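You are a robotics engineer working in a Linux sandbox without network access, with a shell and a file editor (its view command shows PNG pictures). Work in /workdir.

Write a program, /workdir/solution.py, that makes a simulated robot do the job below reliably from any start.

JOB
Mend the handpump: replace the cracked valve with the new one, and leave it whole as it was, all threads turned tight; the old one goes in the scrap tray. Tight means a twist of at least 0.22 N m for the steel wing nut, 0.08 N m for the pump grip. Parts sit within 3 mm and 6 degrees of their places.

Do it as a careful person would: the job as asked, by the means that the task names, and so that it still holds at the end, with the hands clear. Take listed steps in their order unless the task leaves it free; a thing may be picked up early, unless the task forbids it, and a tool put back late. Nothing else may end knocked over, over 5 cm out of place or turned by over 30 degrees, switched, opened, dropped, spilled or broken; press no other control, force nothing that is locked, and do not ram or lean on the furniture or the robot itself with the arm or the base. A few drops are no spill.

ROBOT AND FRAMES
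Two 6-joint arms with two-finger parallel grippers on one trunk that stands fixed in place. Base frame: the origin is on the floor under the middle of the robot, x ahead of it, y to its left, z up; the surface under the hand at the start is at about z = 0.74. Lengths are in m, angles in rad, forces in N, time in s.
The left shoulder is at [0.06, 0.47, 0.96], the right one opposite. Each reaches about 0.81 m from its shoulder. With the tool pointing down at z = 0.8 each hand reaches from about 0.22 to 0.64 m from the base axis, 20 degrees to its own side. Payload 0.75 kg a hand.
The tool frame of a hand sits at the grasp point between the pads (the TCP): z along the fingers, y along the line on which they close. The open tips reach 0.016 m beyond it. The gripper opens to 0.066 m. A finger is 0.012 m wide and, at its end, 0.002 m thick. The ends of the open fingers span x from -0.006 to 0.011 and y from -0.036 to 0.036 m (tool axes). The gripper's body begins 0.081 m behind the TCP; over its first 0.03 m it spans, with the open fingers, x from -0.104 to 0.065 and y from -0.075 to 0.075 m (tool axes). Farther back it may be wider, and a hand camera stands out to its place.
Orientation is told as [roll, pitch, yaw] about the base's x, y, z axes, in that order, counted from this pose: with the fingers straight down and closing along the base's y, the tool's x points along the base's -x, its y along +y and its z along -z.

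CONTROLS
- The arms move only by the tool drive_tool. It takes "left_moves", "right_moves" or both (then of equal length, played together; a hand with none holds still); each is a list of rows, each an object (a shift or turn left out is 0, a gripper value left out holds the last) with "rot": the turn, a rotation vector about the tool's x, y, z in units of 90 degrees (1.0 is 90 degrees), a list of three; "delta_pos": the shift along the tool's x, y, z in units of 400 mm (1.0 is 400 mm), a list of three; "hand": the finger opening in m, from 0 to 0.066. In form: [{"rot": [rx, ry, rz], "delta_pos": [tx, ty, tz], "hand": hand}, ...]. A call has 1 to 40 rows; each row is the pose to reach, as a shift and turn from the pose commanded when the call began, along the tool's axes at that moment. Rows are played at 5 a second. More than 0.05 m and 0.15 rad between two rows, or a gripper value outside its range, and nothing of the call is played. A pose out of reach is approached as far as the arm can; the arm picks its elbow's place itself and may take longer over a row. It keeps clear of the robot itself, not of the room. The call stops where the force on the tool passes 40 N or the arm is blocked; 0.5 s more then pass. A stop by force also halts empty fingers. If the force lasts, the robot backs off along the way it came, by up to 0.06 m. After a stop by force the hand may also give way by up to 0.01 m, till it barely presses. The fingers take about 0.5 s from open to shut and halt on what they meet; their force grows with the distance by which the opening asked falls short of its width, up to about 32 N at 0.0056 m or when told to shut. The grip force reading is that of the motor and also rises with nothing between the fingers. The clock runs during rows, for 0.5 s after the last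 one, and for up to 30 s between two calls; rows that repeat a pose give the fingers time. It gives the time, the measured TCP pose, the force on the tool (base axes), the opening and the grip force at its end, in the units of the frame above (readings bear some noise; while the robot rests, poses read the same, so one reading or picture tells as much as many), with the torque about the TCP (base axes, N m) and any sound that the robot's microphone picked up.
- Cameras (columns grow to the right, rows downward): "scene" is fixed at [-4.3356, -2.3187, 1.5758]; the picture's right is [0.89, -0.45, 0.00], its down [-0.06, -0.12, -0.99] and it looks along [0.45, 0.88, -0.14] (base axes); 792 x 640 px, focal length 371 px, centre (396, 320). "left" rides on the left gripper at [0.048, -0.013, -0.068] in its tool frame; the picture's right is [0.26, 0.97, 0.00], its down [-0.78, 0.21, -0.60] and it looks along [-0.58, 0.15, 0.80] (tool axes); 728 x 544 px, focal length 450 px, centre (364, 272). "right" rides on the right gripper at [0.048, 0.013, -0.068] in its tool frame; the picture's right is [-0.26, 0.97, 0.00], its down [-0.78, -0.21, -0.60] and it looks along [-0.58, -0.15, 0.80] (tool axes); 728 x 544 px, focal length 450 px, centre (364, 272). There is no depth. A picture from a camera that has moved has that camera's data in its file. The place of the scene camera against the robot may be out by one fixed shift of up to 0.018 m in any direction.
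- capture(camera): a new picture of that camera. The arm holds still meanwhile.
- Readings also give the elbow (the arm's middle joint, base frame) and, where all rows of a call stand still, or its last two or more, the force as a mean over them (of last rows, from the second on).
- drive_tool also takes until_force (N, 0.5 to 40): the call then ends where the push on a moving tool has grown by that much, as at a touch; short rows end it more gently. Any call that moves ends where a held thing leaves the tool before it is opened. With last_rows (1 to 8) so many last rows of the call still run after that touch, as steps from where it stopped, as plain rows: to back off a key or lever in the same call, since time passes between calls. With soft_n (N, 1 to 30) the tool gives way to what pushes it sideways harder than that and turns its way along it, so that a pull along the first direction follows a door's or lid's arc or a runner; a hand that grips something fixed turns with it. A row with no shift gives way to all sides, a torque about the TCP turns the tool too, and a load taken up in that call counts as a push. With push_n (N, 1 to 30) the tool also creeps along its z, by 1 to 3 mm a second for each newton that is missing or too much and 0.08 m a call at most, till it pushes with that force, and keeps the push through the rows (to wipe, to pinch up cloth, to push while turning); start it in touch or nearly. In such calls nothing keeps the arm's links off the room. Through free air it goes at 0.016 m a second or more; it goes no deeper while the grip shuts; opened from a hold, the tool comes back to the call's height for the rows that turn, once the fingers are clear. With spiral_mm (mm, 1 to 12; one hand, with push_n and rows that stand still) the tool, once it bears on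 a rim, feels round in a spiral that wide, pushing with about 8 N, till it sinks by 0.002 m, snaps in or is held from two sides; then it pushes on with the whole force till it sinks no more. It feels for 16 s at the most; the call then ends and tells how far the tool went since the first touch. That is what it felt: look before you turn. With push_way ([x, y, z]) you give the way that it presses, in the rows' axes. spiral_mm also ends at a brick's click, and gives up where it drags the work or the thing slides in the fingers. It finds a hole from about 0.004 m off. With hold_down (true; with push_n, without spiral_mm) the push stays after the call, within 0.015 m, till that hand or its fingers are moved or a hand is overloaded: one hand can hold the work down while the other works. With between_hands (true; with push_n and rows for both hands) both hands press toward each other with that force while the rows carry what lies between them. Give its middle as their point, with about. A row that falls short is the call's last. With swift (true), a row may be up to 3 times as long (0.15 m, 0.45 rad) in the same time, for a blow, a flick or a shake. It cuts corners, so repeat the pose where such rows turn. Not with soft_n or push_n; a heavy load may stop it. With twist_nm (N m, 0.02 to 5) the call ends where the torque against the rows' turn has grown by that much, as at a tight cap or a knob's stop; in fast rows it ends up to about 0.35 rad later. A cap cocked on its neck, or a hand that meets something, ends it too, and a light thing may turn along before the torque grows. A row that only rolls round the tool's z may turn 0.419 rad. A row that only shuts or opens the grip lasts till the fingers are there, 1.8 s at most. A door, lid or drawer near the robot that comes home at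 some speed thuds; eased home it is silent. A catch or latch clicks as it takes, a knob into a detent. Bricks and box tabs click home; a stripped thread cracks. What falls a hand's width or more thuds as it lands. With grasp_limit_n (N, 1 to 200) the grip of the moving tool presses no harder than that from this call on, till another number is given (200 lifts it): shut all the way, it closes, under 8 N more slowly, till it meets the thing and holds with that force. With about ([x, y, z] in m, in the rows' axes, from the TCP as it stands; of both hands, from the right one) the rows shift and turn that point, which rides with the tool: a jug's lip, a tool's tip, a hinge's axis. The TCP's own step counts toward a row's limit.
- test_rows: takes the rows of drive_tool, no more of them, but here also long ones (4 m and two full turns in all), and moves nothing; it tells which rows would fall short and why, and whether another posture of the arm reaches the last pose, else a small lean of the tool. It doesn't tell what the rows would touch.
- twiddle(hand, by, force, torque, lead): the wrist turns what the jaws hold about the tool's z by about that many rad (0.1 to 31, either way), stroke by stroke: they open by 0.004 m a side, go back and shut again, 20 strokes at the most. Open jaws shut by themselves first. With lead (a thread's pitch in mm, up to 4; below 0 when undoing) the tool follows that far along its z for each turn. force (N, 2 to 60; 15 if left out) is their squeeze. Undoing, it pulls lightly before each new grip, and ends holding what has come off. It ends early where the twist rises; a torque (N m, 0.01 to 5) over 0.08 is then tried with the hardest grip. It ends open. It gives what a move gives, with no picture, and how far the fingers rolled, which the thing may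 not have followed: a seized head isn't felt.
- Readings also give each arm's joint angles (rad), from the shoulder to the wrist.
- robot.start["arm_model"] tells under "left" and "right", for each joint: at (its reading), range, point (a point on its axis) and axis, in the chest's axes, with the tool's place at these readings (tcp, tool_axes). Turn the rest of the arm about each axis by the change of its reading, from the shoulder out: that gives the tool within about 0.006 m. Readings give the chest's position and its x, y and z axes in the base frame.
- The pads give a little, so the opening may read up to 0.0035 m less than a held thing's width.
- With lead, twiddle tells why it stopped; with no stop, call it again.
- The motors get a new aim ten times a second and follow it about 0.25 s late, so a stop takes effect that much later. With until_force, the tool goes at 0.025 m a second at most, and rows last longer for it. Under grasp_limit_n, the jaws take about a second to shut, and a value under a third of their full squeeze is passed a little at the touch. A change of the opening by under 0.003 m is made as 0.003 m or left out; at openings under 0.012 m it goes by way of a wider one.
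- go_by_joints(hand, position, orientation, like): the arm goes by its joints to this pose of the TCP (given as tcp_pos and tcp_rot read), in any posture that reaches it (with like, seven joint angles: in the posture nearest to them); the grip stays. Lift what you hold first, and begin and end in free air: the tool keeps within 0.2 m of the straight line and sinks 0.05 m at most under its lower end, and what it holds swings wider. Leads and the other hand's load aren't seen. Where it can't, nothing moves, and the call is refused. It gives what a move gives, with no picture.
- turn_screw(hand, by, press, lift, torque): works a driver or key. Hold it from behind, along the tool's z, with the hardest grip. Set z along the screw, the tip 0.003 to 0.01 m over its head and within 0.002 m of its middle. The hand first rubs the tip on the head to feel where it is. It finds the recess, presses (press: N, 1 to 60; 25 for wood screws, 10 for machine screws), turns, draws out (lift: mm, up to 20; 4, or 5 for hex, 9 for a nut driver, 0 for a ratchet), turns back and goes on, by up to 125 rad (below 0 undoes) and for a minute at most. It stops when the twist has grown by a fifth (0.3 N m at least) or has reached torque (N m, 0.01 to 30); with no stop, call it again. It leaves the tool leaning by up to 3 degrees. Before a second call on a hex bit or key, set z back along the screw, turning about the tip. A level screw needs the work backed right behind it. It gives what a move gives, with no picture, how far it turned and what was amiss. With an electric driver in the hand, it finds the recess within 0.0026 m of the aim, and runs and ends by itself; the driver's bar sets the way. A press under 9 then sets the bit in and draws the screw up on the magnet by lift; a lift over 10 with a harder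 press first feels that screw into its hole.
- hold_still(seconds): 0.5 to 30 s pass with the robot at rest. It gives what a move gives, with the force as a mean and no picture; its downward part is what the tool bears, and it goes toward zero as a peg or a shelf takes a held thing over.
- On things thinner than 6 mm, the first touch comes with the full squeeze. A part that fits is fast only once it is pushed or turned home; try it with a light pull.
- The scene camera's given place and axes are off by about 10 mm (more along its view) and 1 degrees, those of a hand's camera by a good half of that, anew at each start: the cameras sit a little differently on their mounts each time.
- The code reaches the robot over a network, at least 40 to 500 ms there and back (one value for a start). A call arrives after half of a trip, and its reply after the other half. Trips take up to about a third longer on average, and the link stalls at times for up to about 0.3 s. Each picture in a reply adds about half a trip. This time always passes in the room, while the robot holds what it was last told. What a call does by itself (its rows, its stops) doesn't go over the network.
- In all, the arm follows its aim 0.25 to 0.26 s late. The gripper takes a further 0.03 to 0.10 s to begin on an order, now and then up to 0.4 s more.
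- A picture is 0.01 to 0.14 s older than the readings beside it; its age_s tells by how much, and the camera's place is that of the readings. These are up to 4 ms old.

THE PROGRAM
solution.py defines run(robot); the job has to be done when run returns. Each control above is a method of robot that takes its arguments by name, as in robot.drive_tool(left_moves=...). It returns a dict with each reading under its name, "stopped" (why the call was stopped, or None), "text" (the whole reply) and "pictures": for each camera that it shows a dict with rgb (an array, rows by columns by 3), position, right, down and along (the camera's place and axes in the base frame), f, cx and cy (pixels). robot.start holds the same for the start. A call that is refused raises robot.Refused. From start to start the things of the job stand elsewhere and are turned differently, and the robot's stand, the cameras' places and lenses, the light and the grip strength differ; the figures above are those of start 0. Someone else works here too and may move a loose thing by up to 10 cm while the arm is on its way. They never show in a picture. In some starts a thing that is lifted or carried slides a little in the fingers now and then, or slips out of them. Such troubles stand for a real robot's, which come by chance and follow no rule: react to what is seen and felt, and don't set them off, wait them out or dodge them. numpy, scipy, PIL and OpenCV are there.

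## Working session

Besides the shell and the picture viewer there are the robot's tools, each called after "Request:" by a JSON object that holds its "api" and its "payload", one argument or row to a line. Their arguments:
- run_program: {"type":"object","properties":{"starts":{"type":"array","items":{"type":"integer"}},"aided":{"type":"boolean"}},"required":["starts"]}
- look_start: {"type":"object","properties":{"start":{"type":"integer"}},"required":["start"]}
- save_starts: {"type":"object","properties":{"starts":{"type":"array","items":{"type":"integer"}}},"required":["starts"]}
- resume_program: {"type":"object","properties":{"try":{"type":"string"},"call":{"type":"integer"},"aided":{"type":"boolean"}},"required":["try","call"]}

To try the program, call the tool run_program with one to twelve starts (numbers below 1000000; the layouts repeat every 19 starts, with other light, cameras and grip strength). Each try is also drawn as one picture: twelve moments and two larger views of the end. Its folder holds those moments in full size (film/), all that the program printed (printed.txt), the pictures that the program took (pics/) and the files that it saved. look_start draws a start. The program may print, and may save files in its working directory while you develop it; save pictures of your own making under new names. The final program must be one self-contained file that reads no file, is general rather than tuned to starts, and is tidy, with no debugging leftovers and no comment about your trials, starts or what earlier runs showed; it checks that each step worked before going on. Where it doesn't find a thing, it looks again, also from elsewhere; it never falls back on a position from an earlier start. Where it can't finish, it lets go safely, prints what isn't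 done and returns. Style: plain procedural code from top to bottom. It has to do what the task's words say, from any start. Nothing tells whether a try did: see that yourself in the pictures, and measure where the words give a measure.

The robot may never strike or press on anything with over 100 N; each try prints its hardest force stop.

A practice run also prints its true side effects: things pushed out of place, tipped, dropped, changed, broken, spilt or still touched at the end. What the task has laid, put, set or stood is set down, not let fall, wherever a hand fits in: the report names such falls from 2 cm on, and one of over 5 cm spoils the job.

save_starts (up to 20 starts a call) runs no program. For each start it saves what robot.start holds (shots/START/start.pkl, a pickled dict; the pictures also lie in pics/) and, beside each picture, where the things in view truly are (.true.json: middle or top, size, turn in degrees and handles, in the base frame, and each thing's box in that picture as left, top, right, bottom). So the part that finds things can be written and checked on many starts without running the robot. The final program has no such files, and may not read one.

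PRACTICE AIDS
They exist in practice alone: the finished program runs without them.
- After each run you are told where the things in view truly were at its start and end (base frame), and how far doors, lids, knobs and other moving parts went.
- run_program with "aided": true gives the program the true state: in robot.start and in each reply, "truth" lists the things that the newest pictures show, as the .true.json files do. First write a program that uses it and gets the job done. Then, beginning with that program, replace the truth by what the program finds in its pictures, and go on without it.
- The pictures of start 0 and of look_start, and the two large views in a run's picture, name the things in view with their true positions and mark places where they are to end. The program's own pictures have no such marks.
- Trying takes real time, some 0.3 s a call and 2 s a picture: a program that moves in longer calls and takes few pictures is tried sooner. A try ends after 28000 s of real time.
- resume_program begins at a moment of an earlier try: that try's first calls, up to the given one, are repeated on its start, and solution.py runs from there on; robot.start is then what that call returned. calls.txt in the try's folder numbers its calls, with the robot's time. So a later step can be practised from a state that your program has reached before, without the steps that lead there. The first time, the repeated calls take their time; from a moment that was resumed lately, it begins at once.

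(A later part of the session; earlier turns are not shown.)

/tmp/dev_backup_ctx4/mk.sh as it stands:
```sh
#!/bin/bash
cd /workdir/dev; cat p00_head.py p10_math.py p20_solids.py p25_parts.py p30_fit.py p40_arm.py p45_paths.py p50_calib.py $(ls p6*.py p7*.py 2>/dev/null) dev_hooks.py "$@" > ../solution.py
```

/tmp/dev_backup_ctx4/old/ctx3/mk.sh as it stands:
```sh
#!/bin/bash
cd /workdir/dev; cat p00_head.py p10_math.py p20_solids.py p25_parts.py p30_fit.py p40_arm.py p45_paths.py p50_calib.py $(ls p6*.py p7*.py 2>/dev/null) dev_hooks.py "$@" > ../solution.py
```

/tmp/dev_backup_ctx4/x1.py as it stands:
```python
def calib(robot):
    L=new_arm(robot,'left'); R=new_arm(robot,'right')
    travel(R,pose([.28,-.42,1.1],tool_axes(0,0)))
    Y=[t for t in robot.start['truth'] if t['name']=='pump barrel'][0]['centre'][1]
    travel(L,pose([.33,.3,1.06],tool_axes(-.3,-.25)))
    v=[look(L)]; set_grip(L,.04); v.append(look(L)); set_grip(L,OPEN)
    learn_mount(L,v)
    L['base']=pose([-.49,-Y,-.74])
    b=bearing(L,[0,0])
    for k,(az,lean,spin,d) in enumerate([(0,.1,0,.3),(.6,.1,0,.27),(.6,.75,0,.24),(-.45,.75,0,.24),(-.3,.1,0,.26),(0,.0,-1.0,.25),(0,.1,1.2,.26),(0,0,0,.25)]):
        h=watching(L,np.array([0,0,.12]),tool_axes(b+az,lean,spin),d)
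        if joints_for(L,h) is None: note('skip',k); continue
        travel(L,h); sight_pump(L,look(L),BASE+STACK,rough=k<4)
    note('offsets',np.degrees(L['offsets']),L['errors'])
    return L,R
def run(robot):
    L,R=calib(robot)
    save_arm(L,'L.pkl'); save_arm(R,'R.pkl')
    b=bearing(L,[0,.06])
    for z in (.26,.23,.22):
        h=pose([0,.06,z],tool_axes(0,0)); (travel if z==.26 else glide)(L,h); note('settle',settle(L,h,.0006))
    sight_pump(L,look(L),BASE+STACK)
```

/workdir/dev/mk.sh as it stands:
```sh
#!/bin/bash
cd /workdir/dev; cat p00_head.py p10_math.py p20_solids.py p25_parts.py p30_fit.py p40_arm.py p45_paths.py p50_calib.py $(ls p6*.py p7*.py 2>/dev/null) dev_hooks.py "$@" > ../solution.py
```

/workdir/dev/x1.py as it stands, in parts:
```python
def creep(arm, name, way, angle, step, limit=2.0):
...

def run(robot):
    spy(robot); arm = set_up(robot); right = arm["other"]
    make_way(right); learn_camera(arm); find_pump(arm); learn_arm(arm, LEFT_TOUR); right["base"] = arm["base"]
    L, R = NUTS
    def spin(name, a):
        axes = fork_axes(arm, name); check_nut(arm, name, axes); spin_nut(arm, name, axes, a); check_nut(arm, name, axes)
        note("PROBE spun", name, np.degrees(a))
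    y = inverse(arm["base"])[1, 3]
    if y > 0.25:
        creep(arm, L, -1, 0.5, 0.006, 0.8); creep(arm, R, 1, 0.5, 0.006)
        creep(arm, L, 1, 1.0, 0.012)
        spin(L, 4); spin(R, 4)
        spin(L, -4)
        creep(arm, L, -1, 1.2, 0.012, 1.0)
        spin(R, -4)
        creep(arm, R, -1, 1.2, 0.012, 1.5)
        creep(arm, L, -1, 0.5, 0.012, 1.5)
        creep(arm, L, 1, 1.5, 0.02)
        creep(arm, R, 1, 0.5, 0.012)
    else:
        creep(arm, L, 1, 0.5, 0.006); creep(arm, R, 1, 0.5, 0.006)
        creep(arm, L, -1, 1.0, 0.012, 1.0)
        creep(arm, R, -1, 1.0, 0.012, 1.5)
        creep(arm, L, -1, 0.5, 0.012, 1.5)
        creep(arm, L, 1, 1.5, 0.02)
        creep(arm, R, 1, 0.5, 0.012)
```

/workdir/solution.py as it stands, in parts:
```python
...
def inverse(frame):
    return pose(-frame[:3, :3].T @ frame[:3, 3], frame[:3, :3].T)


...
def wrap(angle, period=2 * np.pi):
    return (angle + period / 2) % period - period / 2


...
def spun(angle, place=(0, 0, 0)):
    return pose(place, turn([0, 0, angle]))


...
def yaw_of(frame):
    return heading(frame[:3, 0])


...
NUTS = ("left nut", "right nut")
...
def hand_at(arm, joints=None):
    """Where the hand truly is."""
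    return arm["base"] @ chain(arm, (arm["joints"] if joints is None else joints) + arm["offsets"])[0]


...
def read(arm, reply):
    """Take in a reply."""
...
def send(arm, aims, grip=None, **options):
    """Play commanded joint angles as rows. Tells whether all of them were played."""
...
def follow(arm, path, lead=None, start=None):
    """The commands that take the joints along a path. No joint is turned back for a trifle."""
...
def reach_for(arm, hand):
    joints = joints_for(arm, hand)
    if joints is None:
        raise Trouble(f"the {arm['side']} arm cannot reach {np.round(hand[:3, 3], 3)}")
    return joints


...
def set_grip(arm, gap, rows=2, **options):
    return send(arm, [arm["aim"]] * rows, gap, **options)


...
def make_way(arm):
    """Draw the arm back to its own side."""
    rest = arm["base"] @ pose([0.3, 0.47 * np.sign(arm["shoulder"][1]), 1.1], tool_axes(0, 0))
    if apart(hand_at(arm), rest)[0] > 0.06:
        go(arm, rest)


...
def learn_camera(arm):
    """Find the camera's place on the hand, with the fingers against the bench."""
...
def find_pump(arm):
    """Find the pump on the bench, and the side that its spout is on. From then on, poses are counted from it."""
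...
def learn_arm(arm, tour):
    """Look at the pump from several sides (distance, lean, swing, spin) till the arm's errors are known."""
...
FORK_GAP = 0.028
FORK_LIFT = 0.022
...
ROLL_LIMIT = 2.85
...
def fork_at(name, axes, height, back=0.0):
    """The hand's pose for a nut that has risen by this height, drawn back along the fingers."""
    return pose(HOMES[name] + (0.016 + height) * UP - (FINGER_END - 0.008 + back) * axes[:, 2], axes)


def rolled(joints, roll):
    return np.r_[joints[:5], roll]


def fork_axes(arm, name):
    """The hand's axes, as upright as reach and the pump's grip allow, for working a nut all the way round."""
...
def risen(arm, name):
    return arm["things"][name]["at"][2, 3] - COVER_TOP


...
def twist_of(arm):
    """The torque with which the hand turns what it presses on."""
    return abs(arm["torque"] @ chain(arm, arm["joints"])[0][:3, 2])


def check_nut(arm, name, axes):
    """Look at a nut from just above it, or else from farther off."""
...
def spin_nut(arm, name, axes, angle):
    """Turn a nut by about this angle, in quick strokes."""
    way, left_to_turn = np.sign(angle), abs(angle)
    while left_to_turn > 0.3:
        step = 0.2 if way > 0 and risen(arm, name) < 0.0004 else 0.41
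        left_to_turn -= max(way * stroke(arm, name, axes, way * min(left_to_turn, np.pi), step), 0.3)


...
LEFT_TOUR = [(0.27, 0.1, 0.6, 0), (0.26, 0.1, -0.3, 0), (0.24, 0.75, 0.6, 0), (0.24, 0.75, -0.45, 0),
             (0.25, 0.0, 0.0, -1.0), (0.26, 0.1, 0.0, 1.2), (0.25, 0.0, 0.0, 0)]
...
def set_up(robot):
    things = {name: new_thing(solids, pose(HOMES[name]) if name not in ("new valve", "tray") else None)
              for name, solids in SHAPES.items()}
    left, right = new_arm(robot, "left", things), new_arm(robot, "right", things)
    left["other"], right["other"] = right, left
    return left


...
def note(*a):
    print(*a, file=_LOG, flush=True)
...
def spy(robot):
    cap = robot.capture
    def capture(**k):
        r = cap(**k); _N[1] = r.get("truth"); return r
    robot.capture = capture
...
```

```bash
cd /workdir/dev; cat p25_parts.py; for s in 1 16 6 8; do echo "== $s"; grep "TWIST\|stroke\|#####" ../runs/026_start$s/log.txt | awk '/tighten|screw on/{f=1} f' | awk '{ if ($1=="TWIST") printf "%s:%s ", $4, $5; else if ($0 !~ /-1[0-9][0-9].0 h/) printf "\n%s\n", $0}' | cut -c1-700 | grep -v "^$" | tail -14; done
```

```text
# ---------------------------------------------------------------- the parts
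# The pump's frame: origin on the bench under the barrel, z up, the spout towards -x.

BENCH_HEIGHT = 0.74
ROD_Y = 0.06
ROD_TOP = 0.174
COVER_TOP = 0.162
SEAT_FLOOR, SEAT_RIM = 0.035, 0.045
BENCH = [block((-1.5, -1.5, -0.02), (1.5, 1.5, 0), "wood", edges=HIDES)]
FLANGE = np.array([(0.0475, 0), (0.0156, 0.0776), (-0.0156, 0.0776), (-0.0475, 0), (-0.0156, -0.0776), (0.0156, -0.0776)])
BASE = [
    block((-0.0593, -0.0994, 0), (0.0593, 0.0994, 0.0157), "board"),
    block((-0.0105, -0.1214, 0), (0.0105, 0.1214, 0.0045), "steel"),
    prism(rounded(FLANGE, [0.0457, 0.0104, 0.0104] * 2), 0.0168, 0.0339, "blue"),
    prism(rounded(FLANGE - 0.0011 * unit(FLANGE), [0.0457, 0.0104, 0.0104] * 2), 0.0157, SEAT_FLOOR, "blue"),
    drum((0.03, 0, 0.025), (0.095, 0, 0.025), 0.008, "brass", edges=HIDES),
    post(0, SEAT_FLOOR, SEAT_RIM, 0.024, "brass", bore=0.021, edges=CREASES),
    post(0, SEAT_FLOOR, SEAT_RIM - 0.0002, 0.0212, "black", bore=0.0208, edges=HIDES),  # its inner wall lies in shade
    post(0, SEAT_FLOOR, SEAT_FLOOR + 0.0002, 0.0118, "black"),
    post(ROD_Y, SEAT_FLOOR, ROD_TOP, 0.0037, "steel"),
    post(-ROD_Y, SEAT_FLOOR, ROD_TOP, 0.0037, "steel"),
]
BARREL = [post(0, SEAT_FLOOR, 0.125, 0.0292, "white")]
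HEAD = [
    post(0, 0.1179, 0.1532, 0.0337, "blue"),
    post(ROD_Y, 0.129, 0.1532, 0.0107, "blue"),
    post(-ROD_Y, 0.129, 0.1532, 0.0107, "blue"),
    block((-0.0053, -ROD_Y, 0.1292), (0.0053, ROD_Y, 0.1532), "blue"),
]
SPOUT = [drum((-0.0621, 0, 0.139), (-0.03, 0, 0.139), 0.00875, "blue"),
         drum((-0.0621, 0, 0.139), (-0.074, 0, 0.1272), 0.00875, "blue")]
COVER = [
    block((-0.0217, -0.074, 0.1532), (0.0217, 0.074, COVER_TOP), "blue"),
    prism([(0.0336, -0.013), (0.0336, 0.013), (0.0217, 0.026), (-0.0217, 0.026), (-0.0336, 0.013),
           (-0.0336, -0.013), (-0.0217, -0.026), (0.0217, -0.026)], 0.1532, COVER_TOP, "blue"),
    post(0, COVER_TOP, 0.174, 0.0107, "brass"),
    post(ROD_Y, 0.161, COVER_TOP + 0.0001, 0.0053, "black"),
    post(-ROD_Y, 0.161, COVER_TOP + 0.0001, 0.0053, "black"),
]
PLUNGER = [
    post(0, COVER_TOP, 0.2, 0.0046, "steel"),
    post(0, 0.192, 0.21, 0.0087, "brass"),
    drum((-0.0421, 0, 0.214), (0.0421, 0, 0.214), 0.0109, "red"),
]

# The loose parts have their origin in the middle of their underside. A nut's wings lie along y.
WING_PLANE = pose(axes=np.array([[0.0, 0, 1], [1, 0, 0], [0, 1, 0]]))
WING = np.array([(0.007, 0.0011), (0.019, 0.0051), (0.0213, 0.0175), (0.0191, 0.0206), (0.0111, 0.02), (0.0069, 0.0105)])
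NUT = [post(0, 0, 0.0115, 0.0089, "chrome", edges=CREASES), post(0, 0.011, 0.0116, 0.0043, "black"),
       prism(WING, -0.002, 0.002, "chrome", WING_PLANE, CREASES),
       prism(WING[::-1] * [-1, 1], -0.002, 0.002, "chrome", WING_PLANE, CREASES)]
STEM = post(0, 0.0056, 0.0218, 0.0069, "brass", edges=CREASES)
OLD_VALVE = [post(0, 0, 0.0036, 0.0203, "black"), post(0, 0.0048, 0.0056, 0.0119, "brass"), STEM]
NEW_VALVE = [post(0, 0, 0.0036, 0.0203, "leather"), post(0, 0.0036, 0.0056, 0.0119, "brass"), STEM]
CAGE = [post(0, 0, 0.005, 0.0195, "brass", edges=HIDES), post(0, 0.005, 0.009, 0.024, "brass"),
        post(0, 0.009, 0.025, 0.02, "brass", edges=HIDES), post(0, 0.025, 0.0272, 0.024, "brass"),
        post(0, 0.0272, 0.029, 0.0222, "brass", edges=CREASES)]
RIM = np.array([(0.065, -0.042), (0.065, 0.042), (0.058, 0.049), (-0.058, 0.049),
                (-0.065, 0.042), (-0.065, -0.042), (-0.058, -0.049), (0.058, -0.049)])
TRAY_FLOOR = 0.004
TRAY = [prism(0.97 * RIM, 0, TRAY_FLOOR, "steel", edges=HIDES)] + [  # the outside of its walls mirrors the bench
    wall for a, b in zip(RIM, np.roll(RIM, -1, axis=0))
    for wall in (prism([a, b, 0.96 * b, 0.96 * a], TRAY_FLOOR, 0.029, "steel"),
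                 prism([1.005 * a, 1.005 * b, 0.97 * b, 0.97 * a], 0, 0.0285, "wood", edges=HIDES))]

SHAPES = {"base": BASE, "barrel": BARREL + HEAD + SPOUT, "cover": COVER, "grip": PLUNGER, "left nut": NUT, "right nut": NUT,
          "cage": CAGE, "old valve": OLD_VALVE, "new valve": NEW_VALVE, "tray": TRAY}
NUTS = ("left nut", "right nut")
STACKED = ("barrel", "cover", "grip")
HOMES = {name: np.array(place, float) for name, place in {  # where the parts sit in the whole pump
    "base": (0, 0, 0), "barrel": (0, 0, 0), "cover": (0, 0, 0), "grip": (0, 0, 0),
    "left nut": (0, ROD_Y, COVER_TOP), "right nut": (0, -ROD_Y, COVER_TOP),
    "old valve": (0, 0, SEAT_FLOOR), "new valve": (0, 0, SEAT_FLOOR), "cage": (0, 0, 0.04)}.items()}
NUT_GRIP = dict(height=0.0035, opening=0.03, width=0.0163)  # the fingertips' height, and the gap before and after
VALVE_GRIP = dict(height=0.01, opening=0.028, width=0.0126)
GRIPS = {"left nut": NUT_GRIP, "right nut": NUT_GRIP, "old valve": VALVE_GRIP, "new valve": VALVE_GRIP,
         "cage": dict(height=0.016, opening=0.062, width=0.047)}

FINGER_END = 0.0165
TIPS = np.array([0.003, 0.0, FINGER_END])


def finger_piece(gap, side, near, far, edges=OUTLINE):
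    """The stretch of a finger between two distances from its end, in the tool's frame."""
    def section(back):
        xs = (-0.0019 - 0.36 * back, 0.008 + 0.199 * back)
        ys = sorted([side * (gap / 2 + 0.1 * back), side * (gap / 2 + 0.0017 + 0.448 * back)])
        return [(xs[i], ys[j], FINGER_END - back) for i, j in ((0, 0), (1, 0), (1, 1), (0, 1))]

    return frustum(section(far), section(near), "black", edges=edges)


def fingers(gap):
    """Both fingers as the hand's camera sees them."""
    solids = []
    for side in (-1, 1):
        solids += [finger_piece(gap, side, 0.0, 0.052), finger_piece(gap, side, 0.052, 0.09, edges=HIDES),
                   drum((0.015, side * (gap / 2 + 0.005), -0.056), (0.015, side * (gap / 2 + 0.032), -0.056),
                        0.019, "black", edges=HIDES)]
    return solids


== 1
-62.89:-61.98 
stroke left nut -97.0 height 0.0 twist 0.20048865304732363 True
stroke left nut -36.0 height 0.0 twist 0.049782796224853945 False
-46.8:-45.89 
stroke right nut -0.0 height 0.0 twist 0.07870194021787566 False
-64.17:-63.27 
stroke left nut -3.0 height 0.0 twist 0.00039320214115605163 False
-49.33:-49.11 -51.05:-50.42 -52.76:-51.8 
stroke right nut -0.0 height 0.0 twist 0.06397737056180858 False
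-63.32:-62.63 -65.04:-63.59 
stroke left nut -2.0 height 0.0 twist 0.00996648397173956 False
-54.59:-54.09 -56.31:-55.5 -58.02:-57.09 -59.74:-58.9 -61.46:-60.4 -63.18:-62.09 -64.9:-63.56 -66.62:-65.49 -68.34:-66.98 -70.06:-69.28 -71.78:-70.59 
stroke left nut -1.0 height 0.0 twist 0.03031025941151894 False
109.01:109.53 107.29:108.31 105.58:106.9 103.86:104.83 102.14:103.49 100.42:101.53 98.7:100.2 96.98:98.3 95.26:96.79 93.54:94.77 91.82:93.06 90.11:91.41 88.39:89.74 86.67:88.14 84.95:86.47 83.23:85.05 81.51:83.04 79.79:81.53 78.07:79.44 76.35:77.95 74.64:76.23 72.92:74.34 71.2:73.14 69.48:71.43 67.76:69.73 66.04:68.19 64.32:66.56 62.6:64.91 60.88:62.89 59.17:61.63 57.45:60.41 55.73:60.12 54.01:59.43 
== 16
-96.72:-96.02 
stroke left nut -97.0 height 0.0 twist 0.2026944177111516 True
stroke left nut -32.0 height 0.0 twist 0.022679166087769844 False
0.12:0.79 -1.6:-1.1 
stroke right nut -5.0 height 0.0 twist 0.043815906253411516 False
81.97:82.55 80.25:81.44 
stroke left nut -10.0 height 0.0 twist 0.052807667144683774 False
-11.01:-9.96 -12.73:-12.17 -14.45:-13.38 -16.17:-15.25 -17.88:-17.03 -19.6:-19.03 -21.32:-20.26 -23.04:-22.13 -24.76:-24.28 -26.48:-25.46 -28.2:-27.24 -29.92:-29.1 
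stroke right nut -2.0 height 0.0 twist 0.0037832313540765833 False
84.13:84.65 82.41:83.44 80.69:82.1 
stroke left nut -4.0 height 0.0 twist 0.003443908950670399 False
-32.62:-31.68 -34.34:-33.67 -36.06:-35.08 -37.78:-36.88 -39.5:-38.49 -41.22:-40.06 -42.94:-41.91 -44.66:-43.78 -46.38:-45.33 -48.09:-47.1 -49.81:-48.77 -51.53:-50.41 -53.25:-52.3 -54.97:-53.89 -56.69:-55.37 -58.41:-57.49 -60.13:-59.19 -61.85:-60.6 -63.56:-62.64 -65.28:-63.87 -67.0:-66.08 -68.72:-67.37 
stroke left nut -2.0 height 0.010671714073944624 twist 0.043789697858592595 False
-68.31:-67.33 -70.02:-68.78 -71.74:-70.66 -73.46:-72.04 -75.18:-74.09 -76.9:-75.47 -78.62:-77.39 -80.34:-79.16 -82.06:-80.49 -83.78:-81.68 -85.49:-82.76 -87.21:-83.72 -88.93:-84.68 -90.65:-86.3 -92.37:-87.48 
== 6
36.99:37.71 35.27:36.0 
stroke left nut -97.0 height 0.0 twist 0.18730018101142057 True
stroke left nut -39.0 height 0.0 twist 0.046464769732311145 False
28.21:28.66 
stroke right nut -2.0 height 0.0 twist 0.04397030970064258 False
34.5:35.52 32.78:33.91 
stroke left nut -2.0 height 0.0 twist 0.06641285453277145 False
24.99:25.75 23.27:23.63 21.55:22.04 19.83:20.44 18.11:18.83 16.4:17.02 14.68:15.62 12.96:13.6 11.24:12.02 9.52:9.91 7.8:8.59 6.08:6.82 4.36:5.11 2.64:3.51 0.93:1.39 -0.79:0.22 
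stroke right nut -2.0 height 0.0 twist 0.0673242655851171 False
33.03:34.12 31.31:32.8 
stroke left nut -3.0 height 0.0 twist 0.03750967851214583 False
-2.6:-2.17 -4.32:-3.68 -6.04:-5.17 -7.76:-7.26 -9.48:-8.46 -11.2:-10.38 -12.91:-12.36 -14.63:-13.59 -16.35:-15.61 -18.07:-17.21 -19.79:-18.9 -21.51:-20.77 -23.23:-22.31 -24.95:-24.15 -26.67:-25.52 -28.38:-27.47 -30.1:-29.07 -31.82:-30.96 -33.54:-32.56 -35.26:-34.34 -36.98:-35.89 -38.7:-37.71 -40.42:-39.43 -42.14:-40.89 -43.85:-42.6 -45.57:-44.48 -47.29:-45.89 
stroke left nut -3.0 height 0.0 twist 0.02802584476431748 False
-47.19:-46.39 -48.91:-48.1 -50.63:-49.63 -52.34:-51.3 -54.06:-52.87 -55.78:-54.7 -57.5:-56.27 -59.22:-57.96 -60.94:-59.0 -62.66:-59.54 -64.38:-60.21 -66.1:-60.99 
== 8
46.98:47.73 
stroke left nut -97.0 height 0.0 twist 0.22055351582981006 True
stroke left nut -48.0 height 0.0 twist 0.010559039677640759 False
47.09:47.72 45.38:45.92 
stroke right nut -2.0 height 0.0 twist 0.11440796011911467 False
45.22:46.3 
stroke left nut -3.0 height 0.0 twist 0.04933224103739065 False
41.79:42.41 40.07:40.32 38.35:39.04 36.63:37.32 34.91:35.55 33.19:34.21 31.47:31.91 29.75:30.65 28.03:28.91 26.32:26.54 24.6:25.21 22.88:23.51 21.16:21.83 19.44:20.41 17.72:18.44 16.0:16.84 14.28:15.31 12.57:13.52 10.85:11.45 9.13:10.22 7.41:8.22 
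stroke right nut -2.0 height 0.0 twist 0.09553190099023962 False
45.41:46.45 43.69:45.34 
stroke left nut -3.0 height 0.0 twist 0.009217917473271534 False
5.82:6.45 4.1:4.84 2.38:3.22 0.67:1.62 -1.05:-0.01 -2.77:-1.59 -4.49:-3.45 -6.21:-5.2 -7.93:-7.25 -9.65:-8.9 -11.37:-10.67 -13.09:-12.35 -14.8:-14.0 -16.52:-15.64 -18.24:-17.29 -19.96:-18.96 -21.68:-20.55 -23.4:-22.1 -25.12:-23.89 -26.84:-25.66 -28.56:-27.34 -30.27:-28.98 -31.99:-30.69 -33.71:-32.72 -35.43:-34.17 -37.15:-35.89 -38.87:-37.87 -40.59:-39.39 -42.31:-40.93 
stroke left nut -2.0 height 0.0 twist 0.020154796396913068 False
-41.85:-41.48 -43.57:-42.71 -45.29:-44.07 -47.01:-46.07 -48.72:-47.47 -50.44:-49.29 -52.16:-50.96 -53.88:-52.16 -55.6:-53.51 -57.32:-54.68 -59.04:-55.79 -60.76:-56.58 -62.48:-57.58 
```

```bash
cd /workdir; for s in 0 1 2 3 4 5 6 8 10 12 14; do echo "== $s: $(grep "TRUTH pump plunger\|TRUTH pump grip" runs/035_start$s/log.txt | awk '{printf "%s:%s\n", substr($3,1,1), $8}' | uniq | tr '\n' ' ' | tail -c 330)"; done; python - <<'EOF'
import json,glob
t=json.load(open(glob.glob('/workdir/shots/2/pics/*left.true.json')[0]))
print(json.dumps(t)[:3000])
EOF
```

```text
== 0: 0 g:-90.0 p:-90.0 g:-90.0 p:-90.0 g:-90.0 p:-90.0 g:-90.0 p:-90.0 g:-90.0 p:-90.0 g:-90.0 p:-90.0 g:-90.0 p:-90.0 g:-90.0 p:-90.0 g:-90.0 p:-90.0 g:-90.0 p:-90.0 g:-90.0 p:-90.0 g:-90.0 p:-90.0 g:-90.0 p:-90.0 g:-90.0 p:-90.0 g:-90.0 p:-90.0 g:-90.0 p:-90.0 g:-90.0 p:-90.0 g:-90.0 p:-90.0 g:-90.0 p:-90.0 g:-90.0 p:-90.0 g:-90.0 
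== 1:  g:-90.0 p:-90.0 g:-90.0 p:-90.0 g:-90.0 p:-90.0 g:-90.0 p:-90.0 g:-90.0 p:-90.0 g:-90.0 p:-90.0 g:-90.0 p:-90.0 g:-90.0 p:-90.0 g:-90.0 p:-90.0 g:-90.0 p:-90.0 g:-90.0 p:-90.0 g:-90.0 g:-91.0 g:-89.0 p:-91.0 g:-91.0 p:-91.0 g:-91.0 p:-91.0 g:-91.0 g:-86.0 p:-86.0 g:-86.0 p:-86.0 g:-86.0 p:-86.0 g:-86.0 p:-86.0 g:-86.0 g:-108.0 
== 2: 0 g:-89.0 p:-89.0 g:-89.0 p:-89.0 g:-89.0 p:-89.0 g:-89.0 p:-89.0 g:-89.0 p:-89.0 g:-89.0 p:-89.0 g:-89.0 p:-89.0 g:-89.0 p:-89.0 g:-89.0 p:-89.0 g:-89.0 p:-89.0 g:-89.0 p:-89.0 g:-89.0 p:-89.0 g:-89.0 p:-89.0 g:-89.0 p:-89.0 g:-89.0 p:-89.0 g:-89.0 p:-89.0 g:-89.0 p:-89.0 g:-89.0 p:-89.0 g:-89.0 p:-89.0 g:-89.0 p:-89.0 g:-89.0 
== 3: 0 g:-91.0 p:-91.0 g:-91.0 p:-91.0 g:-91.0 p:-91.0 g:-91.0 p:-91.0 g:-91.0 p:-91.0 g:-91.0 p:-91.0 g:-91.0 p:-91.0 g:-91.0 p:-91.0 g:-91.0 p:-91.0 g:-91.0 p:-91.0 g:-91.0 p:-91.0 g:-91.0 p:-91.0 g:-91.0 p:-91.0 g:-91.0 p:-91.0 g:-91.0 p:-91.0 g:-91.0 p:-91.0 g:-91.0 p:-91.0 g:-91.0 p:-91.0 g:-91.0 p:-91.0 g:-91.0 p:-91.0 g:-91.0 
== 4: 0 g:-90.0 p:-90.0 g:-90.0 p:-90.0 g:-90.0 p:-90.0 g:-90.0 p:-90.0 g:-90.0 g:-89.0 g:-90.0 p:-90.0 g:-90.0 p:-90.0 g:-90.0 p:-90.0 g:-90.0 p:-90.0 g:-90.0 p:-90.0 g:-90.0 p:-90.0 g:-90.0 p:-90.0 g:-90.0 p:-90.0 g:-90.0 p:-90.0 g:-90.0 p:-90.0 g:-90.0 p:-90.0 g:-90.0 p:-90.0 g:-90.0 p:-90.0 g:-90.0 p:-90.0 g:-90.0 p:-90.0 g:-90.0 
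== 5: 0 p:-90.0 g:-90.0 p:-90.0 g:-90.0 p:-90.0 g:-90.0 p:-90.0 g:-90.0 p:-90.0 g:-90.0 g:-88.0 p:-90.0 g:-90.0 p:-90.0 g:-90.0 p:-90.0 g:-90.0 p:-90.0 g:-90.0 p:-90.0 g:-90.0 p:-90.0 g:-90.0 p:-90.0 g:-90.0 p:-90.0 g:-90.0 p:-90.0 g:-90.0 p:-90.0 g:-90.0 p:-90.0 g:-90.0 p:-90.0 g:-90.0 p:-90.0 g:-90.0 p:-90.0 g:-90.0 p:-90.0 g:-90.0 
== 6: 0 g:-90.0 p:-90.0 g:-90.0 p:-90.0 g:-90.0 p:-90.0 g:-90.0 p:-90.0 g:-90.0 p:-90.0 g:-90.0 p:-90.0 g:-90.0 g:-89.0 g:-90.0 p:-90.0 g:-90.0 p:-90.0 g:-90.0 p:-90.0 g:-90.0 p:-90.0 g:-90.0 p:-90.0 g:-90.0 p:-90.0 g:-90.0 p:-90.0 g:-90.0 p:-90.0 g:-90.0 p:-90.0 g:-90.0 p:-90.0 g:-90.0 p:-90.0 g:-90.0 p:-90.0 g:-90.0 p:-90.0 g:-90.0 
== 8: 0 p:-90.0 g:-90.0 g:-96.0 g:-97.0 p:-96.0 g:-96.0 g:-90.0 p:-90.0 g:-90.0 p:-90.0 g:-90.0 p:-90.0 g:-90.0 p:-90.0 g:-90.0 p:-90.0 g:-90.0 p:-90.0 g:-90.0 p:-90.0 g:-90.0 p:-90.0 g:-90.0 p:-90.0 g:-90.0 p:-90.0 g:-90.0 p:-90.0 g:-90.0 p:-90.0 g:-90.0 p:-90.0 g:-90.0 p:-90.0 g:-90.0 p:-90.0 g:-90.0 p:-90.0 g:-90.0 p:-90.0 g:-90.0 
== 10: 0 g:-90.0 p:-89.0 g:-89.0 p:-89.0 g:-89.0 p:-89.0 g:-89.0 p:-89.0 g:-89.0 p:-89.0 g:-89.0 p:-89.0 g:-89.0 p:-89.0 g:-89.0 p:-89.0 g:-89.0 p:-89.0 g:-89.0 p:-89.0 g:-89.0 p:-89.0 g:-89.0 p:-89.0 g:-89.0 p:-89.0 g:-89.0 p:-89.0 g:-89.0 p:-89.0 g:-89.0 g:-91.0 g:-94.0 p:-94.0 g:-94.0 p:-94.0 g:-94.0 p:-94.0 g:-94.0 p:-94.0 g:-94.0 
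== 12: 0 g:-90.0 p:-90.0 g:-90.0 p:-90.0 g:-90.0 p:-90.0 g:-90.0 p:-88.0 g:-88.0 p:-88.0 g:-88.0 p:-88.0 g:-88.0 p:-88.0 g:-88.0 p:-88.0 g:-88.0 p:-88.0 g:-88.0 p:-88.0 g:-88.0 p:-88.0 g:-88.0 p:-88.0 g:-88.0 p:-88.0 g:-88.0 p:-88.0 g:-88.0 p:-88.0 g:-88.0 p:-88.0 g:-88.0 p:-88.0 g:-88.0 p:-88.0 g:-88.0 p:-88.0 g:-88.0 p:-89.0 g:-89.0 
== 14: 0 g:-90.0 p:-90.0 g:-90.0 p:-90.0 g:-90.0 p:-90.0 g:-90.0 p:-90.0 g:-90.0 p:-90.0 g:-90.0 p:-90.0 g:-90.0 p:-90.0 g:-90.0 p:-90.0 g:-90.0 p:-90.0 g:-90.0 p:-90.0 g:-90.0 p:-90.0 g:-90.0 p:-90.0 g:-90.0 p:-90.0 g:-90.0 p:-90.0 g:-90.0 p:-90.0 g:-90.0 p:-90.0 g:-90.0 p:-90.0 g:-90.0 p:-90.0 g:-90.0 p:-90.0 g:-90.0 p:-90.0 g:-90.0 
{"time_s": 0.0, "things": [{"name": "new valve", "centre": [0.299, 0.103, 0.751], "size": [0.041, 0.041, 0.023], "yaw": 49.0, "tilt": 0, "foot_top_z": [0.74, 0.763]}, {"name": "pump barrel", "centre": [0.49, 0.2, 0.82], "size": [0.058, 0.058, 0.09], "yaw": -90.0, "tilt": 0, "foot_top_z": [0.775, 0.865], "box": [251, 194, 288, 260]}, {"name": "spout head", "centre": [0.467, 0.2, 0.875], "size": [0.142, 0.114, 0.035], "yaw": -90.0, "tilt": 0, "foot_top_z": [0.858, 0.893], "box": [222, 182, 321, 292]}, {"name": "pump cover", "centre": [0.49, 0.2, 0.903], "size": [0.148, 0.068, 0.021], "yaw": -90.0, "tilt": 0, "foot_top_z": [0.893, 0.914], "box": [207, 252, 329, 345]}, {"name": "steel wing nut", "centre": [0.49, 0.26, 0.913], "size": [0.042, 0.018, 0.022], "yaw": -90.0, "tilt": 0, "foot_top_z": [0.902, 0.923], "box": [269, 310, 329, 347]}, {"name": "pump grip", "centre": [0.49, 0.2, 0.948], "size": [0.022, 0.09, 0.033], "yaw": -90.0, "tilt": 0, "foot_top_z": [0.932, 0.965], "box": [172, 284, 224, 408]}, {"name": "scrap", "top": [0.505, -0.087, 0.744], "size": [0.124, 0.094], "yaw": 25.0}, {"name": "scrap tray",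 "centre": [0.505, -0.087, 0.755], "size": [0.13, 0.1, 0.03], "yaw": 25.0, "tilt": 0, "foot_top_z": [0.74, 0.77], "box": [0, 117, 38, 208]}]}
```

```bash
cd /workdir/dev; python - <<'EOF'
s=open('x1.py').read()
s=s[:s.index('def run(robot)')]
s+='''
def gripped(arm, name, way, angle, step, limit, dz=0.0):
    axes = fork_axes(arm, name); check_nut(arm, name, axes)
    thing = arm["things"][name]
    low, high = (reach_for(arm, fork_at(name, axes, risen(arm, name), back)) for back in (-0.004, FORK_LIFT))
    across = low[5] + wrap(yaw_of(thing["at"]) + np.pi / 2 - yaw_of(hand_at(arm, low)), np.pi)
    starts = [start for start in across + np.pi * np.arange(-2, 3) if abs(start) < ROLL_LIMIT]
    start = min(starts, key=lambda roll: way * roll)
    now = arm["joints"][5]
    back = [rolled(high, roll) for roll in np.linspace(now, start, 2 + int(abs(now - start) / 0.41))]
    down = [rolled(high + share * (low - high), start) for share in (0.0, 0.45, 0.8, 1.0)]
    send(arm, follow(arm, back + down))
    set_grip(arm, 0.0, 5)
    if dz:
        low2 = rolled(reach_for(arm, fork_at(name, axes, risen(arm, name), -0.004 + dz)), start)
        send(arm, [arm["aim"] + (low2 - rolled(low, start)) * k for k in (0.3, 0.6, 1, 1)])
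    zero = arm["joints"][5]; out = [f"gap {arm['gap']} F {arm['force']}"]; tw = 0
    while tw < limit and abs(arm["aim"][5]) < ROLL_LIMIT + 0.1 and way * (arm["joints"][5] - zero) < angle:
        if not send(arm, [rolled(arm["aim"], arm["aim"][5] + way * step)] * 2): break
        tw = twist_of(arm); out.append(f"{np.degrees(way*(arm['joints'][5]-zero)):.1f}:{tw:.2f}")
    thing["at"] = thing["at"] @ spun(arm["joints"][5] - zero)
    note("PROBE gripped", name, way, dz, " ".join(out), arm["force"])
    send(arm, follow(arm, [rolled(low, arm["joints"][5])] * 2))
    set_grip(arm, FORK_GAP, 4)
    check_nut(arm, name, axes)

def run(robot):
    spy(robot); arm = set_up(robot); right = arm["other"]
    make_way(right); learn_camera(arm); find_pump(arm); learn_arm(arm, LEFT_TOUR); right["base"] = arm["base"]
    L, R = NUTS
    def spin(name, a):
        axes = fork_axes(arm, name); check_nut(arm, name, axes); spin_nut(arm, name, axes, a); check_nut(arm, name, axes)
        note("PROBE spun", name, np.degrees(a))
    y = inverse(arm["base"])[1, 3]
    if y > 0.25:
        gripped(arm, L, -1, 0.4, 0.015, 0.6)
        gripped(arm, R, 1, 0.6, 0.015, 0.6)
        spin(R, 4); spin(L, 1.0)
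        gripped(arm, L, -1, 1.2, 0.02, 0.6)
        spin(L, 1.2)
        gripped(arm, L, -1, 1.2, 0.02, 0.6, -0.012)
        spin(L, 1.2)
        gripped(arm, L, -1, 1.2, 0.02, 0.6, 0.012)
    else:
        spin(L, 5); spin(R, -2.6)
        spin(L, -4.3)
        creep(arm, L, -1, 1.5, 0.025, 1.9)
        creep(arm, R, 1, 1.2, 0.03)
        spin(R, 3)
        creep(arm, L, -1, 0.3, 0.012, 1.0)
        creep(arm, L, 1, 0.5, 0.012)
'''
open('x1.py','w').write(s)
EOF
bash mk.sh x1.py; cd ..; python -c "import ast;ast.parse(open('solution.py').read())"
```

```text
(no output)
```

Request:
{"api": "run_program", "payload": {
  "starts": [2,4],
  "aided": true
}}

```text
start 2: the program ran to its end; ended at 381 s after 252 calls; force stops 0; side effects: none; picture: runs/038_start2/film.png
truly, at the start (base frame, m): new valve middle [0.299, 0.103, 0.751], turned 49.0 degrees; pump barrel middle [0.49, 0.2, 0.82], turned -90.0 degrees; spout head middle [0.467, 0.2, 0.875], turned -90.0 degrees; pump cover middle [0.49, 0.2, 0.903], turned -90.0 degrees; steel wing nut middle [0.49, 0.26, 0.913], turned -90.0 degrees; pump grip middle [0.49, 0.2, 0.948], turned -90.0 degrees; scrap top [0.505, -0.087, 0.744], turned 25.0 degrees; scrap tray middle [0.505, -0.087, 0.755], turned 25.0 degrees
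truly, at the end (base frame, m): pump barrel middle [0.49, 0.2, 0.82], turned -90.0 degrees; pump plunger middle [0.49, 0.2, 0.875], turned -90.0 degrees; spout head middle [0.467, 0.2, 0.875], turned -91.0 degrees; pump cover middle [0.49, 0.2, 0.903], turned -91.0 degrees; steel wing nut middle [0.49, 0.26, 0.913], turned -56.0 degrees; pump grip middle [0.49, 0.2, 0.948], turned -90.0 degrees; leaflet middle [0.814, 0.365, 0.873], turned -103.0 degrees; crusher crank middle [0.539, -0.612, 0.773], turned -2.0 degrees

start 4: the program ran to its end; ended at 447 s after 339 calls; force stops 0; side effects: none; picture: runs/038_start4/film.png
truly, at the start (base frame, m): new valve middle [0.296, 0.049, 0.751], turned 68.0 degrees; pump barrel middle [0.49, 0.3, 0.82], turned -90.0 degrees; spout head middle [0.467, 0.3, 0.875], turned -90.0 degrees; pump cover middle [0.49, 0.3, 0.903], turned -90.0 degrees; steel wing nut middle [0.49, 0.36, 0.913], turned -90.0 degrees; steel wing nut middle [0.49, 0.24, 0.913], turned -90.0 degrees; pump grip middle [0.49, 0.3, 0.948], turned -90.0 degrees
truly, at the end (base frame, m): new valve middle [0.296, 0.049, 0.751], turned 68.0 degrees; pump barrel middle [0.49, 0.3, 0.82], turned -90.0 degrees; pump plunger middle [0.49, 0.3, 0.875], turned -90.0 degrees; spout head middle [0.467, 0.3, 0.875], turned -90.0 degrees; pump cover middle [0.49, 0.3, 0.903], turned -90.0 degrees; steel wing nut middle [0.49, 0.36, 0.913], turned -70.0 degrees; steel wing nut middle [0.49, 0.24, 0.914], turned 173.0 degrees; pump grip middle [0.49, 0.3, 0.948], turned -90.0 degrees; scrap tray middle [0.534, 0.034, 0.755], turned 171.0 degrees
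```

```bash
cd /workdir; for s in 2 4; do echo "=== $s"; grep "PROBE\|TRUTH steel" runs/038_start$s/log.txt | awk '/PROBE/{f=1} f' | uniq | cut -c1-1100; done
```

```text
=== 2
PROBE spun left nut 286.4788975654116
      TRUTH steel wing nut [0.49, 0.14, 0.913] yaw -90.0 tilt 0 [0.902, 0.923]
      TRUTH steel wing nut [0.49, 0.14, 0.912] yaw 128.0 tilt 0 [0.901, 0.923]
PROBE spun right nut -148.96902673401405
      TRUTH steel wing nut [0.49, 0.26, 0.914] yaw -162.0 tilt 0 [0.903, 0.924]
      TRUTH steel wing nut [0.49, 0.26, 0.913] yaw -40.0 tilt 0 [0.902, 0.924]
      TRUTH steel wing nut [0.49, 0.14, 0.912] yaw 128.0 tilt 0 [0.902, 0.923]
PROBE spun left nut -246.37185190625397
      TRUTH steel wing nut [0.49, 0.26, 0.913] yaw -40.0 tilt 0 [0.902, 0.924]
      TRUTH steel wing nut [0.49, 0.14, 0.912] yaw 128.0 tilt 0 [0.902, 0.923]
PROBE left nut -1 -6.6:0.04 -5.0:0.04 -3.5:0.02 -2.4:0.07 -0.9:0.08 0.2:0.10 1.0:0.39 2.0:0.67 3.2:0.70 5.0:0.72 6.3:0.74 7.5:0.77 9.4:0.71 10.7:0.76 11.9:0.76 13.5:0.78 14.9:0.80 16.6:0.73 17.7:0.77 19.3:0.78 20.6:0.84 22.1:0.80 23.8:0.82 24.8:0.88 26.4:0.83 27.9:0.85 29.5:0.85 30.8:0.88 32.2:0.89 33.5:0.85 34.8:0.85 36.1:0.86 37.7:0.93 39.1:0.92 40.3:0.96 42.0:0.93 43.3:0.63 44.9:0.93 46.1:0.90 47.8:0.91 48.8:0.89 50.5:0.88 52.0:0.92 53.1:0.97 54.5:1.00 56.1:0.92 56.6:1.21 57.5:1.68 61.5:0.36 63.1:0.37 64.8:0.27 66.0:0.27 67.7:0.27 68.8:0.15 70.2:0.20 72.0:0.19 73.3:0.17 74.8:0.21 76.1:0.17 78.0:0.16
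      TRUTH steel wing nut [0.49, 0.26, 0.913] yaw -90.0 tilt 0 [0.902, 0.924]
      TRUTH steel wing nut [0.49, 0.14, 0.912] yaw 128.0 tilt 0 [0.902, 0.923]
PROBE right nut 1 -6.5:0.09 -4.5:0.08 -3.0:0.07 -1.2:0.06 0.1:0.18 1.4:0.48 2.1:0.97 4.7:0.60 5.6:0.97 6.4:1.40 7.8:1.73 11.5:0.39 13.4:0.50 15.2:0.50 17.0:0.50 18.8:0.40 20.4:0.39 21.9:0.45 23.8:0.47 25.5:0.38 27.3:0.21 29.3:0.21 31.0:0.18 33.0:0.12 34.6:0.14 36.5:0.15 38.6:0.05 39.9:0.03 41.6:0.05 43.5:0.07 45.1:0.09 46.8:0.08 48.9:0.09 50.3:0.09 52.1:0.08 53.7:0.09 55.3:0.12 57.1:0.11 59.0:0.10 60.7:0.10 62.7:0.13 63.9:0.15 65.7:0.11 67.3:0.17 69.1:0.22
      TRUTH steel wing nut [0.49, 0.14, 0.912] yaw 131.0 tilt 0 [0.902, 0.923]
      TRUTH steel wing nut [0.49, 0.14, 0.913] yaw -59.0 tilt 0 [0.902, 0.924]
PROBE spun right nut 171.88733853924697
      TRUTH steel wing nut [0.49, 0.26, 0.913] yaw -90.0 tilt 0 [0.902, 0.923]
PROBE left nut -1 -7.3:0.08 -6.5:0.10 -6.1:0.09 -5.1:0.06 -4.5:0.11 -3.9:0.11 -3.1:0.09 -2.5:0.11 -1.9:0.07 -1.0:0.12 -0.7:0.08 0.0:0.08 0.8:0.15 1.3:0.29 1.4:0.41 1.8:0.61 2.5:0.71 2.9:0.80 3.6:0.88 4.1:0.97 4.5:1.01
      TRUTH steel wing nut [0.49, 0.26, 0.913] yaw -90.0 tilt 0 [0.902, 0.923]
PROBE left nut 1 -7.4:0.07 -6.7:0.07 -6.1:0.10 -5.2:0.09 -4.5:0.07 -3.8:0.07 -3.2:0.07 -2.6:0.08 -1.6:0.05 -1.2:0.06 -0.3:0.05 0.1:0.09 0.9:0.06 1.4:0.08 2.3:0.10 3.1:0.04 3.5:0.10 4.6:0.07 5.0:0.11 6.2:0.06 6.2:0.10 7.0:0.07 8.0:0.09 8.4:0.07 9.4:0.05 9.5:0.07 10.5:0.08 11.5:0.07 11.9:0.09 12.7:0.06 13.2:0.09 13.8:0.07 14.7:0.06 15.3:0.08 16.2:0.09 16.5:0.03 17.6:0.08 18.2:0.09 18.3:0.09 19.4:0.05 20.3:0.06 21.1:0.03 21.5:0.04 22.6:0.03 22.6:0.02 23.5:0.08 24.5:0.09 25.0:0.05 26.1:0.07 26.2:0.06 27.1:0.05 28.0:0.07 28.5:0.05 28.7:0.09
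      TRUTH steel wing nut [0.49, 0.26, 0.913] yaw -56.0 tilt 0 [0.902, 0.924]
=== 4
PROBE gripped left nut -1 0.0 gap 0.0163 F [-3.2 -0.1  5. ] 0.0:0.05 0.9:0.11 1.9:0.12 2.8:0.14 3.3:0.08 4.4:0.09 5.0:0.11 6.1:0.14 7.0:0.09 7.5:0.13 8.5:0.13 9.4:0.12 10.2:0.17 11.6:0.16 12.1:0.15 12.6:0.21 13.7:0.17 14.8:0.16 15.3:0.18 16.3:0.14 17.3:0.13 17.8:0.15 19.0:0.13 20.1:0.11 20.7:0.11 21.3:0.10 22.4:0.08 23.4:0.03 [-0.6 -0.2  6.4]
      TRUTH steel wing nut [0.49, 0.36, 0.913] yaw -104.0 tilt 0 [0.902, 0.923]
      TRUTH steel wing nut [0.49, 0.24, 0.913] yaw -90.0 tilt 0 [0.902, 0.923]
PROBE gripped right nut 1 0.0 gap 0.0163 F [2.1 0.  6.9] 0.4:0.15 1.5:0.18 2.0:0.16 2.4:0.18 3.5:0.10 4.8:0.08 5.4:0.14 6.3:0.15 7.0:0.13 7.9:0.14 9.0:0.14 9.5:0.09 11.0:0.12 11.1:0.09 12.2:0.13 13.4:0.12 13.9:0.11 14.8:0.13 16.0:0.15 16.7:0.14 17.3:0.11 18.2:0.09 19.8:0.09 19.9:0.08 21.0:0.14 21.9:0.10 22.6:0.07 23.8:0.09 24.3:0.10 25.2:0.12 25.7:0.09 27.3:0.07 27.8:0.11 28.7:0.11 29.2:0.10 30.6:0.09 31.1:0.11 32.2:0.12 32.7:0.13 34.2:0.11 34.6:0.08 [0.4 0.7 7.6]
      TRUTH steel wing nut [0.49, 0.24, 0.913] yaw -58.0 tilt 0 [0.902, 0.924]
      TRUTH steel wing nut [0.49, 0.24, 0.914] yaw 173.0 tilt 0 [0.903, 0.924]
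PROBE spun right nut 229.1831180523293
      TRUTH steel wing nut [0.49, 0.36, 0.913] yaw -104.0 tilt 0 [0.902, 0.923]
      TRUTH steel wing nut [0.49, 0.36, 0.913] yaw -45.0 tilt 0 [0.902, 0.924]
PROBE spun left nut 57.29577951308232
      TRUTH steel wing nut [0.49, 0.36, 0.913] yaw -45.0 tilt 0 [0.902, 0.924]
PROBE gripped left nut -1 0.0 gap 0.0163 F [-0.1 -0.9  3.6] 0.5:0.09 1.2:0.10 2.5:0.11 4.0:0.11 4.6:0.09 5.7:0.12 7.1:0.05 8.3:0.08 9.8:0.09 10.2:0.06 11.8:0.07 12.5:0.14 14.0:0.08 15.2:0.08 16.1:0.02 17.5:0.05 18.4:0.05 20.0:0.07 20.6:0.08 21.9:0.08 23.5:0.06 24.2:0.07 25.3:0.09 26.5:0.11 27.7:0.11 29.3:0.00 30.2:0.04 31.0:0.11 32.6:0.06 33.1:0.09 34.8:0.08 35.3:0.08 37.1:0.08 38.1:0.11 39.2:0.10 40.4:0.10 41.5:0.12 43.0:0.05 43.5:0.10 44.5:0.09 46.2:0.09 47.1:0.11 48.6:0.07 49.7:0.04 50.4:0.06 51.6:0.12 52.8:0.10 54.6:0.08 55.2:0.05 56.4:0.14 57.6:0.10 58.8:0.12 59.7:0.07 61.0:0.13 62.2:0.11 63.8:0.05 64.5:0.09 65.7:0.09 67.1:0.10 67.8:0.10 69.0:0.08 [ 1.1 -0.6  7.6]
      TRUTH steel wing nut [0.49, 0.36, 0.913] yaw -112.0 tilt 0 [0.902, 0.923]
      TRUTH steel wing nut [0.49, 0.36, 0.913] yaw -42.0 tilt 0 [0.902, 0.924]
PROBE spun left nut 68.75493541569878
      TRUTH steel wing nut [0.49, 0.36, 0.913] yaw -42.0 tilt 0 [0.902, 0.924]
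PROBE gripped left nut -1 -0.012 gap 0.0163 F [-4.3  1.  16.2] 0.7:0.03 1.7:0.09 2.9:0.03 3.6:0.03 5.1:0.02 5.9:0.02 7.4:0.09 8.1:0.03 9.5:0.10 10.2:0.08 11.9:0.03 12.7:0.09 14.1:0.11 14.9:0.08 16.3:0.12 17.1:0.10 18.4:0.11 19.8:0.07 20.8:0.10 22.4:0.10 23.1:0.09 24.5:0.11 25.4:0.06 26.7:0.11 27.9:0.13 28.7:0.14 30.1:0.09 31.3:0.15 32.1:0.13 33.6:0.10 34.5:0.09 35.9:0.10 36.8:0.11 38.1:0.13 39.1:0.09 40.0:0.12 41.4:0.16 42.4:0.13 44.0:0.14 44.8:0.11 46.0:0.15 47.5:0.09 48.5:0.09 49.5:0.11 50.9:0.10 51.7:0.11 53.1:0.09 53.9:0.12 55.6:0.12 56.4:0.07 57.7:0.10 58.6:0.11 60.2:0.12 61.3:0.15 62.3:0.12 63.3:0.16 64.4:0.08 65.9:0.14 66.8:0.17 67.9:0.14 69.0:0.15 [-4.7 -0.1 13.7]
      TRUTH steel wing nut [0.49, 0.36, 0.913] yaw -90.0 tilt 0 [0.902, 0.923]
      TRUTH steel wing nut [0.49, 0.36, 0.913] yaw -21.0 tilt 0 [0.902, 0.924]
PROBE spun left nut 68.75493541569878
      TRUTH steel wing nut [0.49, 0.36, 0.913] yaw -21.0 tilt 0 [0.902, 0.924]
PROBE gripped left nut -1 0.012 gap 0.0163 F [  3.9  -2.2 -10.7] 0.8:0.07 2.3:0.10 3.1:0.04 4.1:0.10 5.1:0.10 6.3:0.08 7.7:0.08 8.8:0.10 9.8:0.12 11.4:0.11 11.9:0.09 13.5:0.06 14.5:0.13 15.5:0.08 16.9:0.05 17.9:0.09 18.8:0.13 20.3:0.10 21.4:0.14 22.8:0.10 23.3:0.09 24.6:0.07 26.0:0.04 27.1:0.11 28.3:0.08 29.5:0.11 30.9:0.09 31.5:0.11 32.5:0.14 34.2:0.10 35.1:0.14 36.1:0.06 37.4:0.02 38.4:0.10 39.9:0.07 41.0:0.03 42.4:0.05 43.4:0.06 44.8:0.08 45.5:0.12 46.4:0.09 48.0:0.07 49.4:0.09 50.3:0.05 51.4:0.15 52.7:0.06 53.7:0.07 54.9:0.06 56.2:0.07 57.2:0.08 58.5:0.12 59.7:0.10 60.5:0.05 61.8:0.10 62.9:0.10 64.1:0.09 64.8:0.10 66.2:0.08 67.5:0.09 68.7:0.08 69.9:0.11 [ 1.5 -0.8 -9.8]
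      TRUTH steel wing nut [0.49, 0.36, 0.913] yaw -70.0 tilt 0 [0.902, 0.924]
```

```bash
cd /workdir/dev; python - <<'EOF'
s=open('x1.py').read()
s=s[:s.index('    if y > 0.25:')]
s+='''    if y > 0.25:
        spin(L, 7); spin(R, -2.6); spin(R, 2.6 + 5)
        spin(L, -6.3)
        creep(arm, L, -1, 1.5, 0.03, 0.9)
        spin(R, -4.4)
        creep(arm, R, -1, 1.5, 0.03, 0.9)
    elif y > 0.17:
        spin(L, 3.14); spin(R, -1.5)
        spin(L, -2.6)
        creep(arm, L, -1, 1.5, 0.03, 1.3)
        creep(arm, L, -1, 1.5, 0.03, 1.3)
    else:
        spin(R, 3.7); spin(L, -1.6)
        spin(R, -3.2)
        creep(arm, R, -1, 1.5, 0.03, 1.3)
        creep(arm, R, -1, 1.0, 0.03, 1.3)
'''
open('x1.py','w').write(s)
EOF
bash mk.sh x1.py; cd ..; python -c "import ast;ast.parse(open('solution.py').read())"
```

```text
(no output)
```

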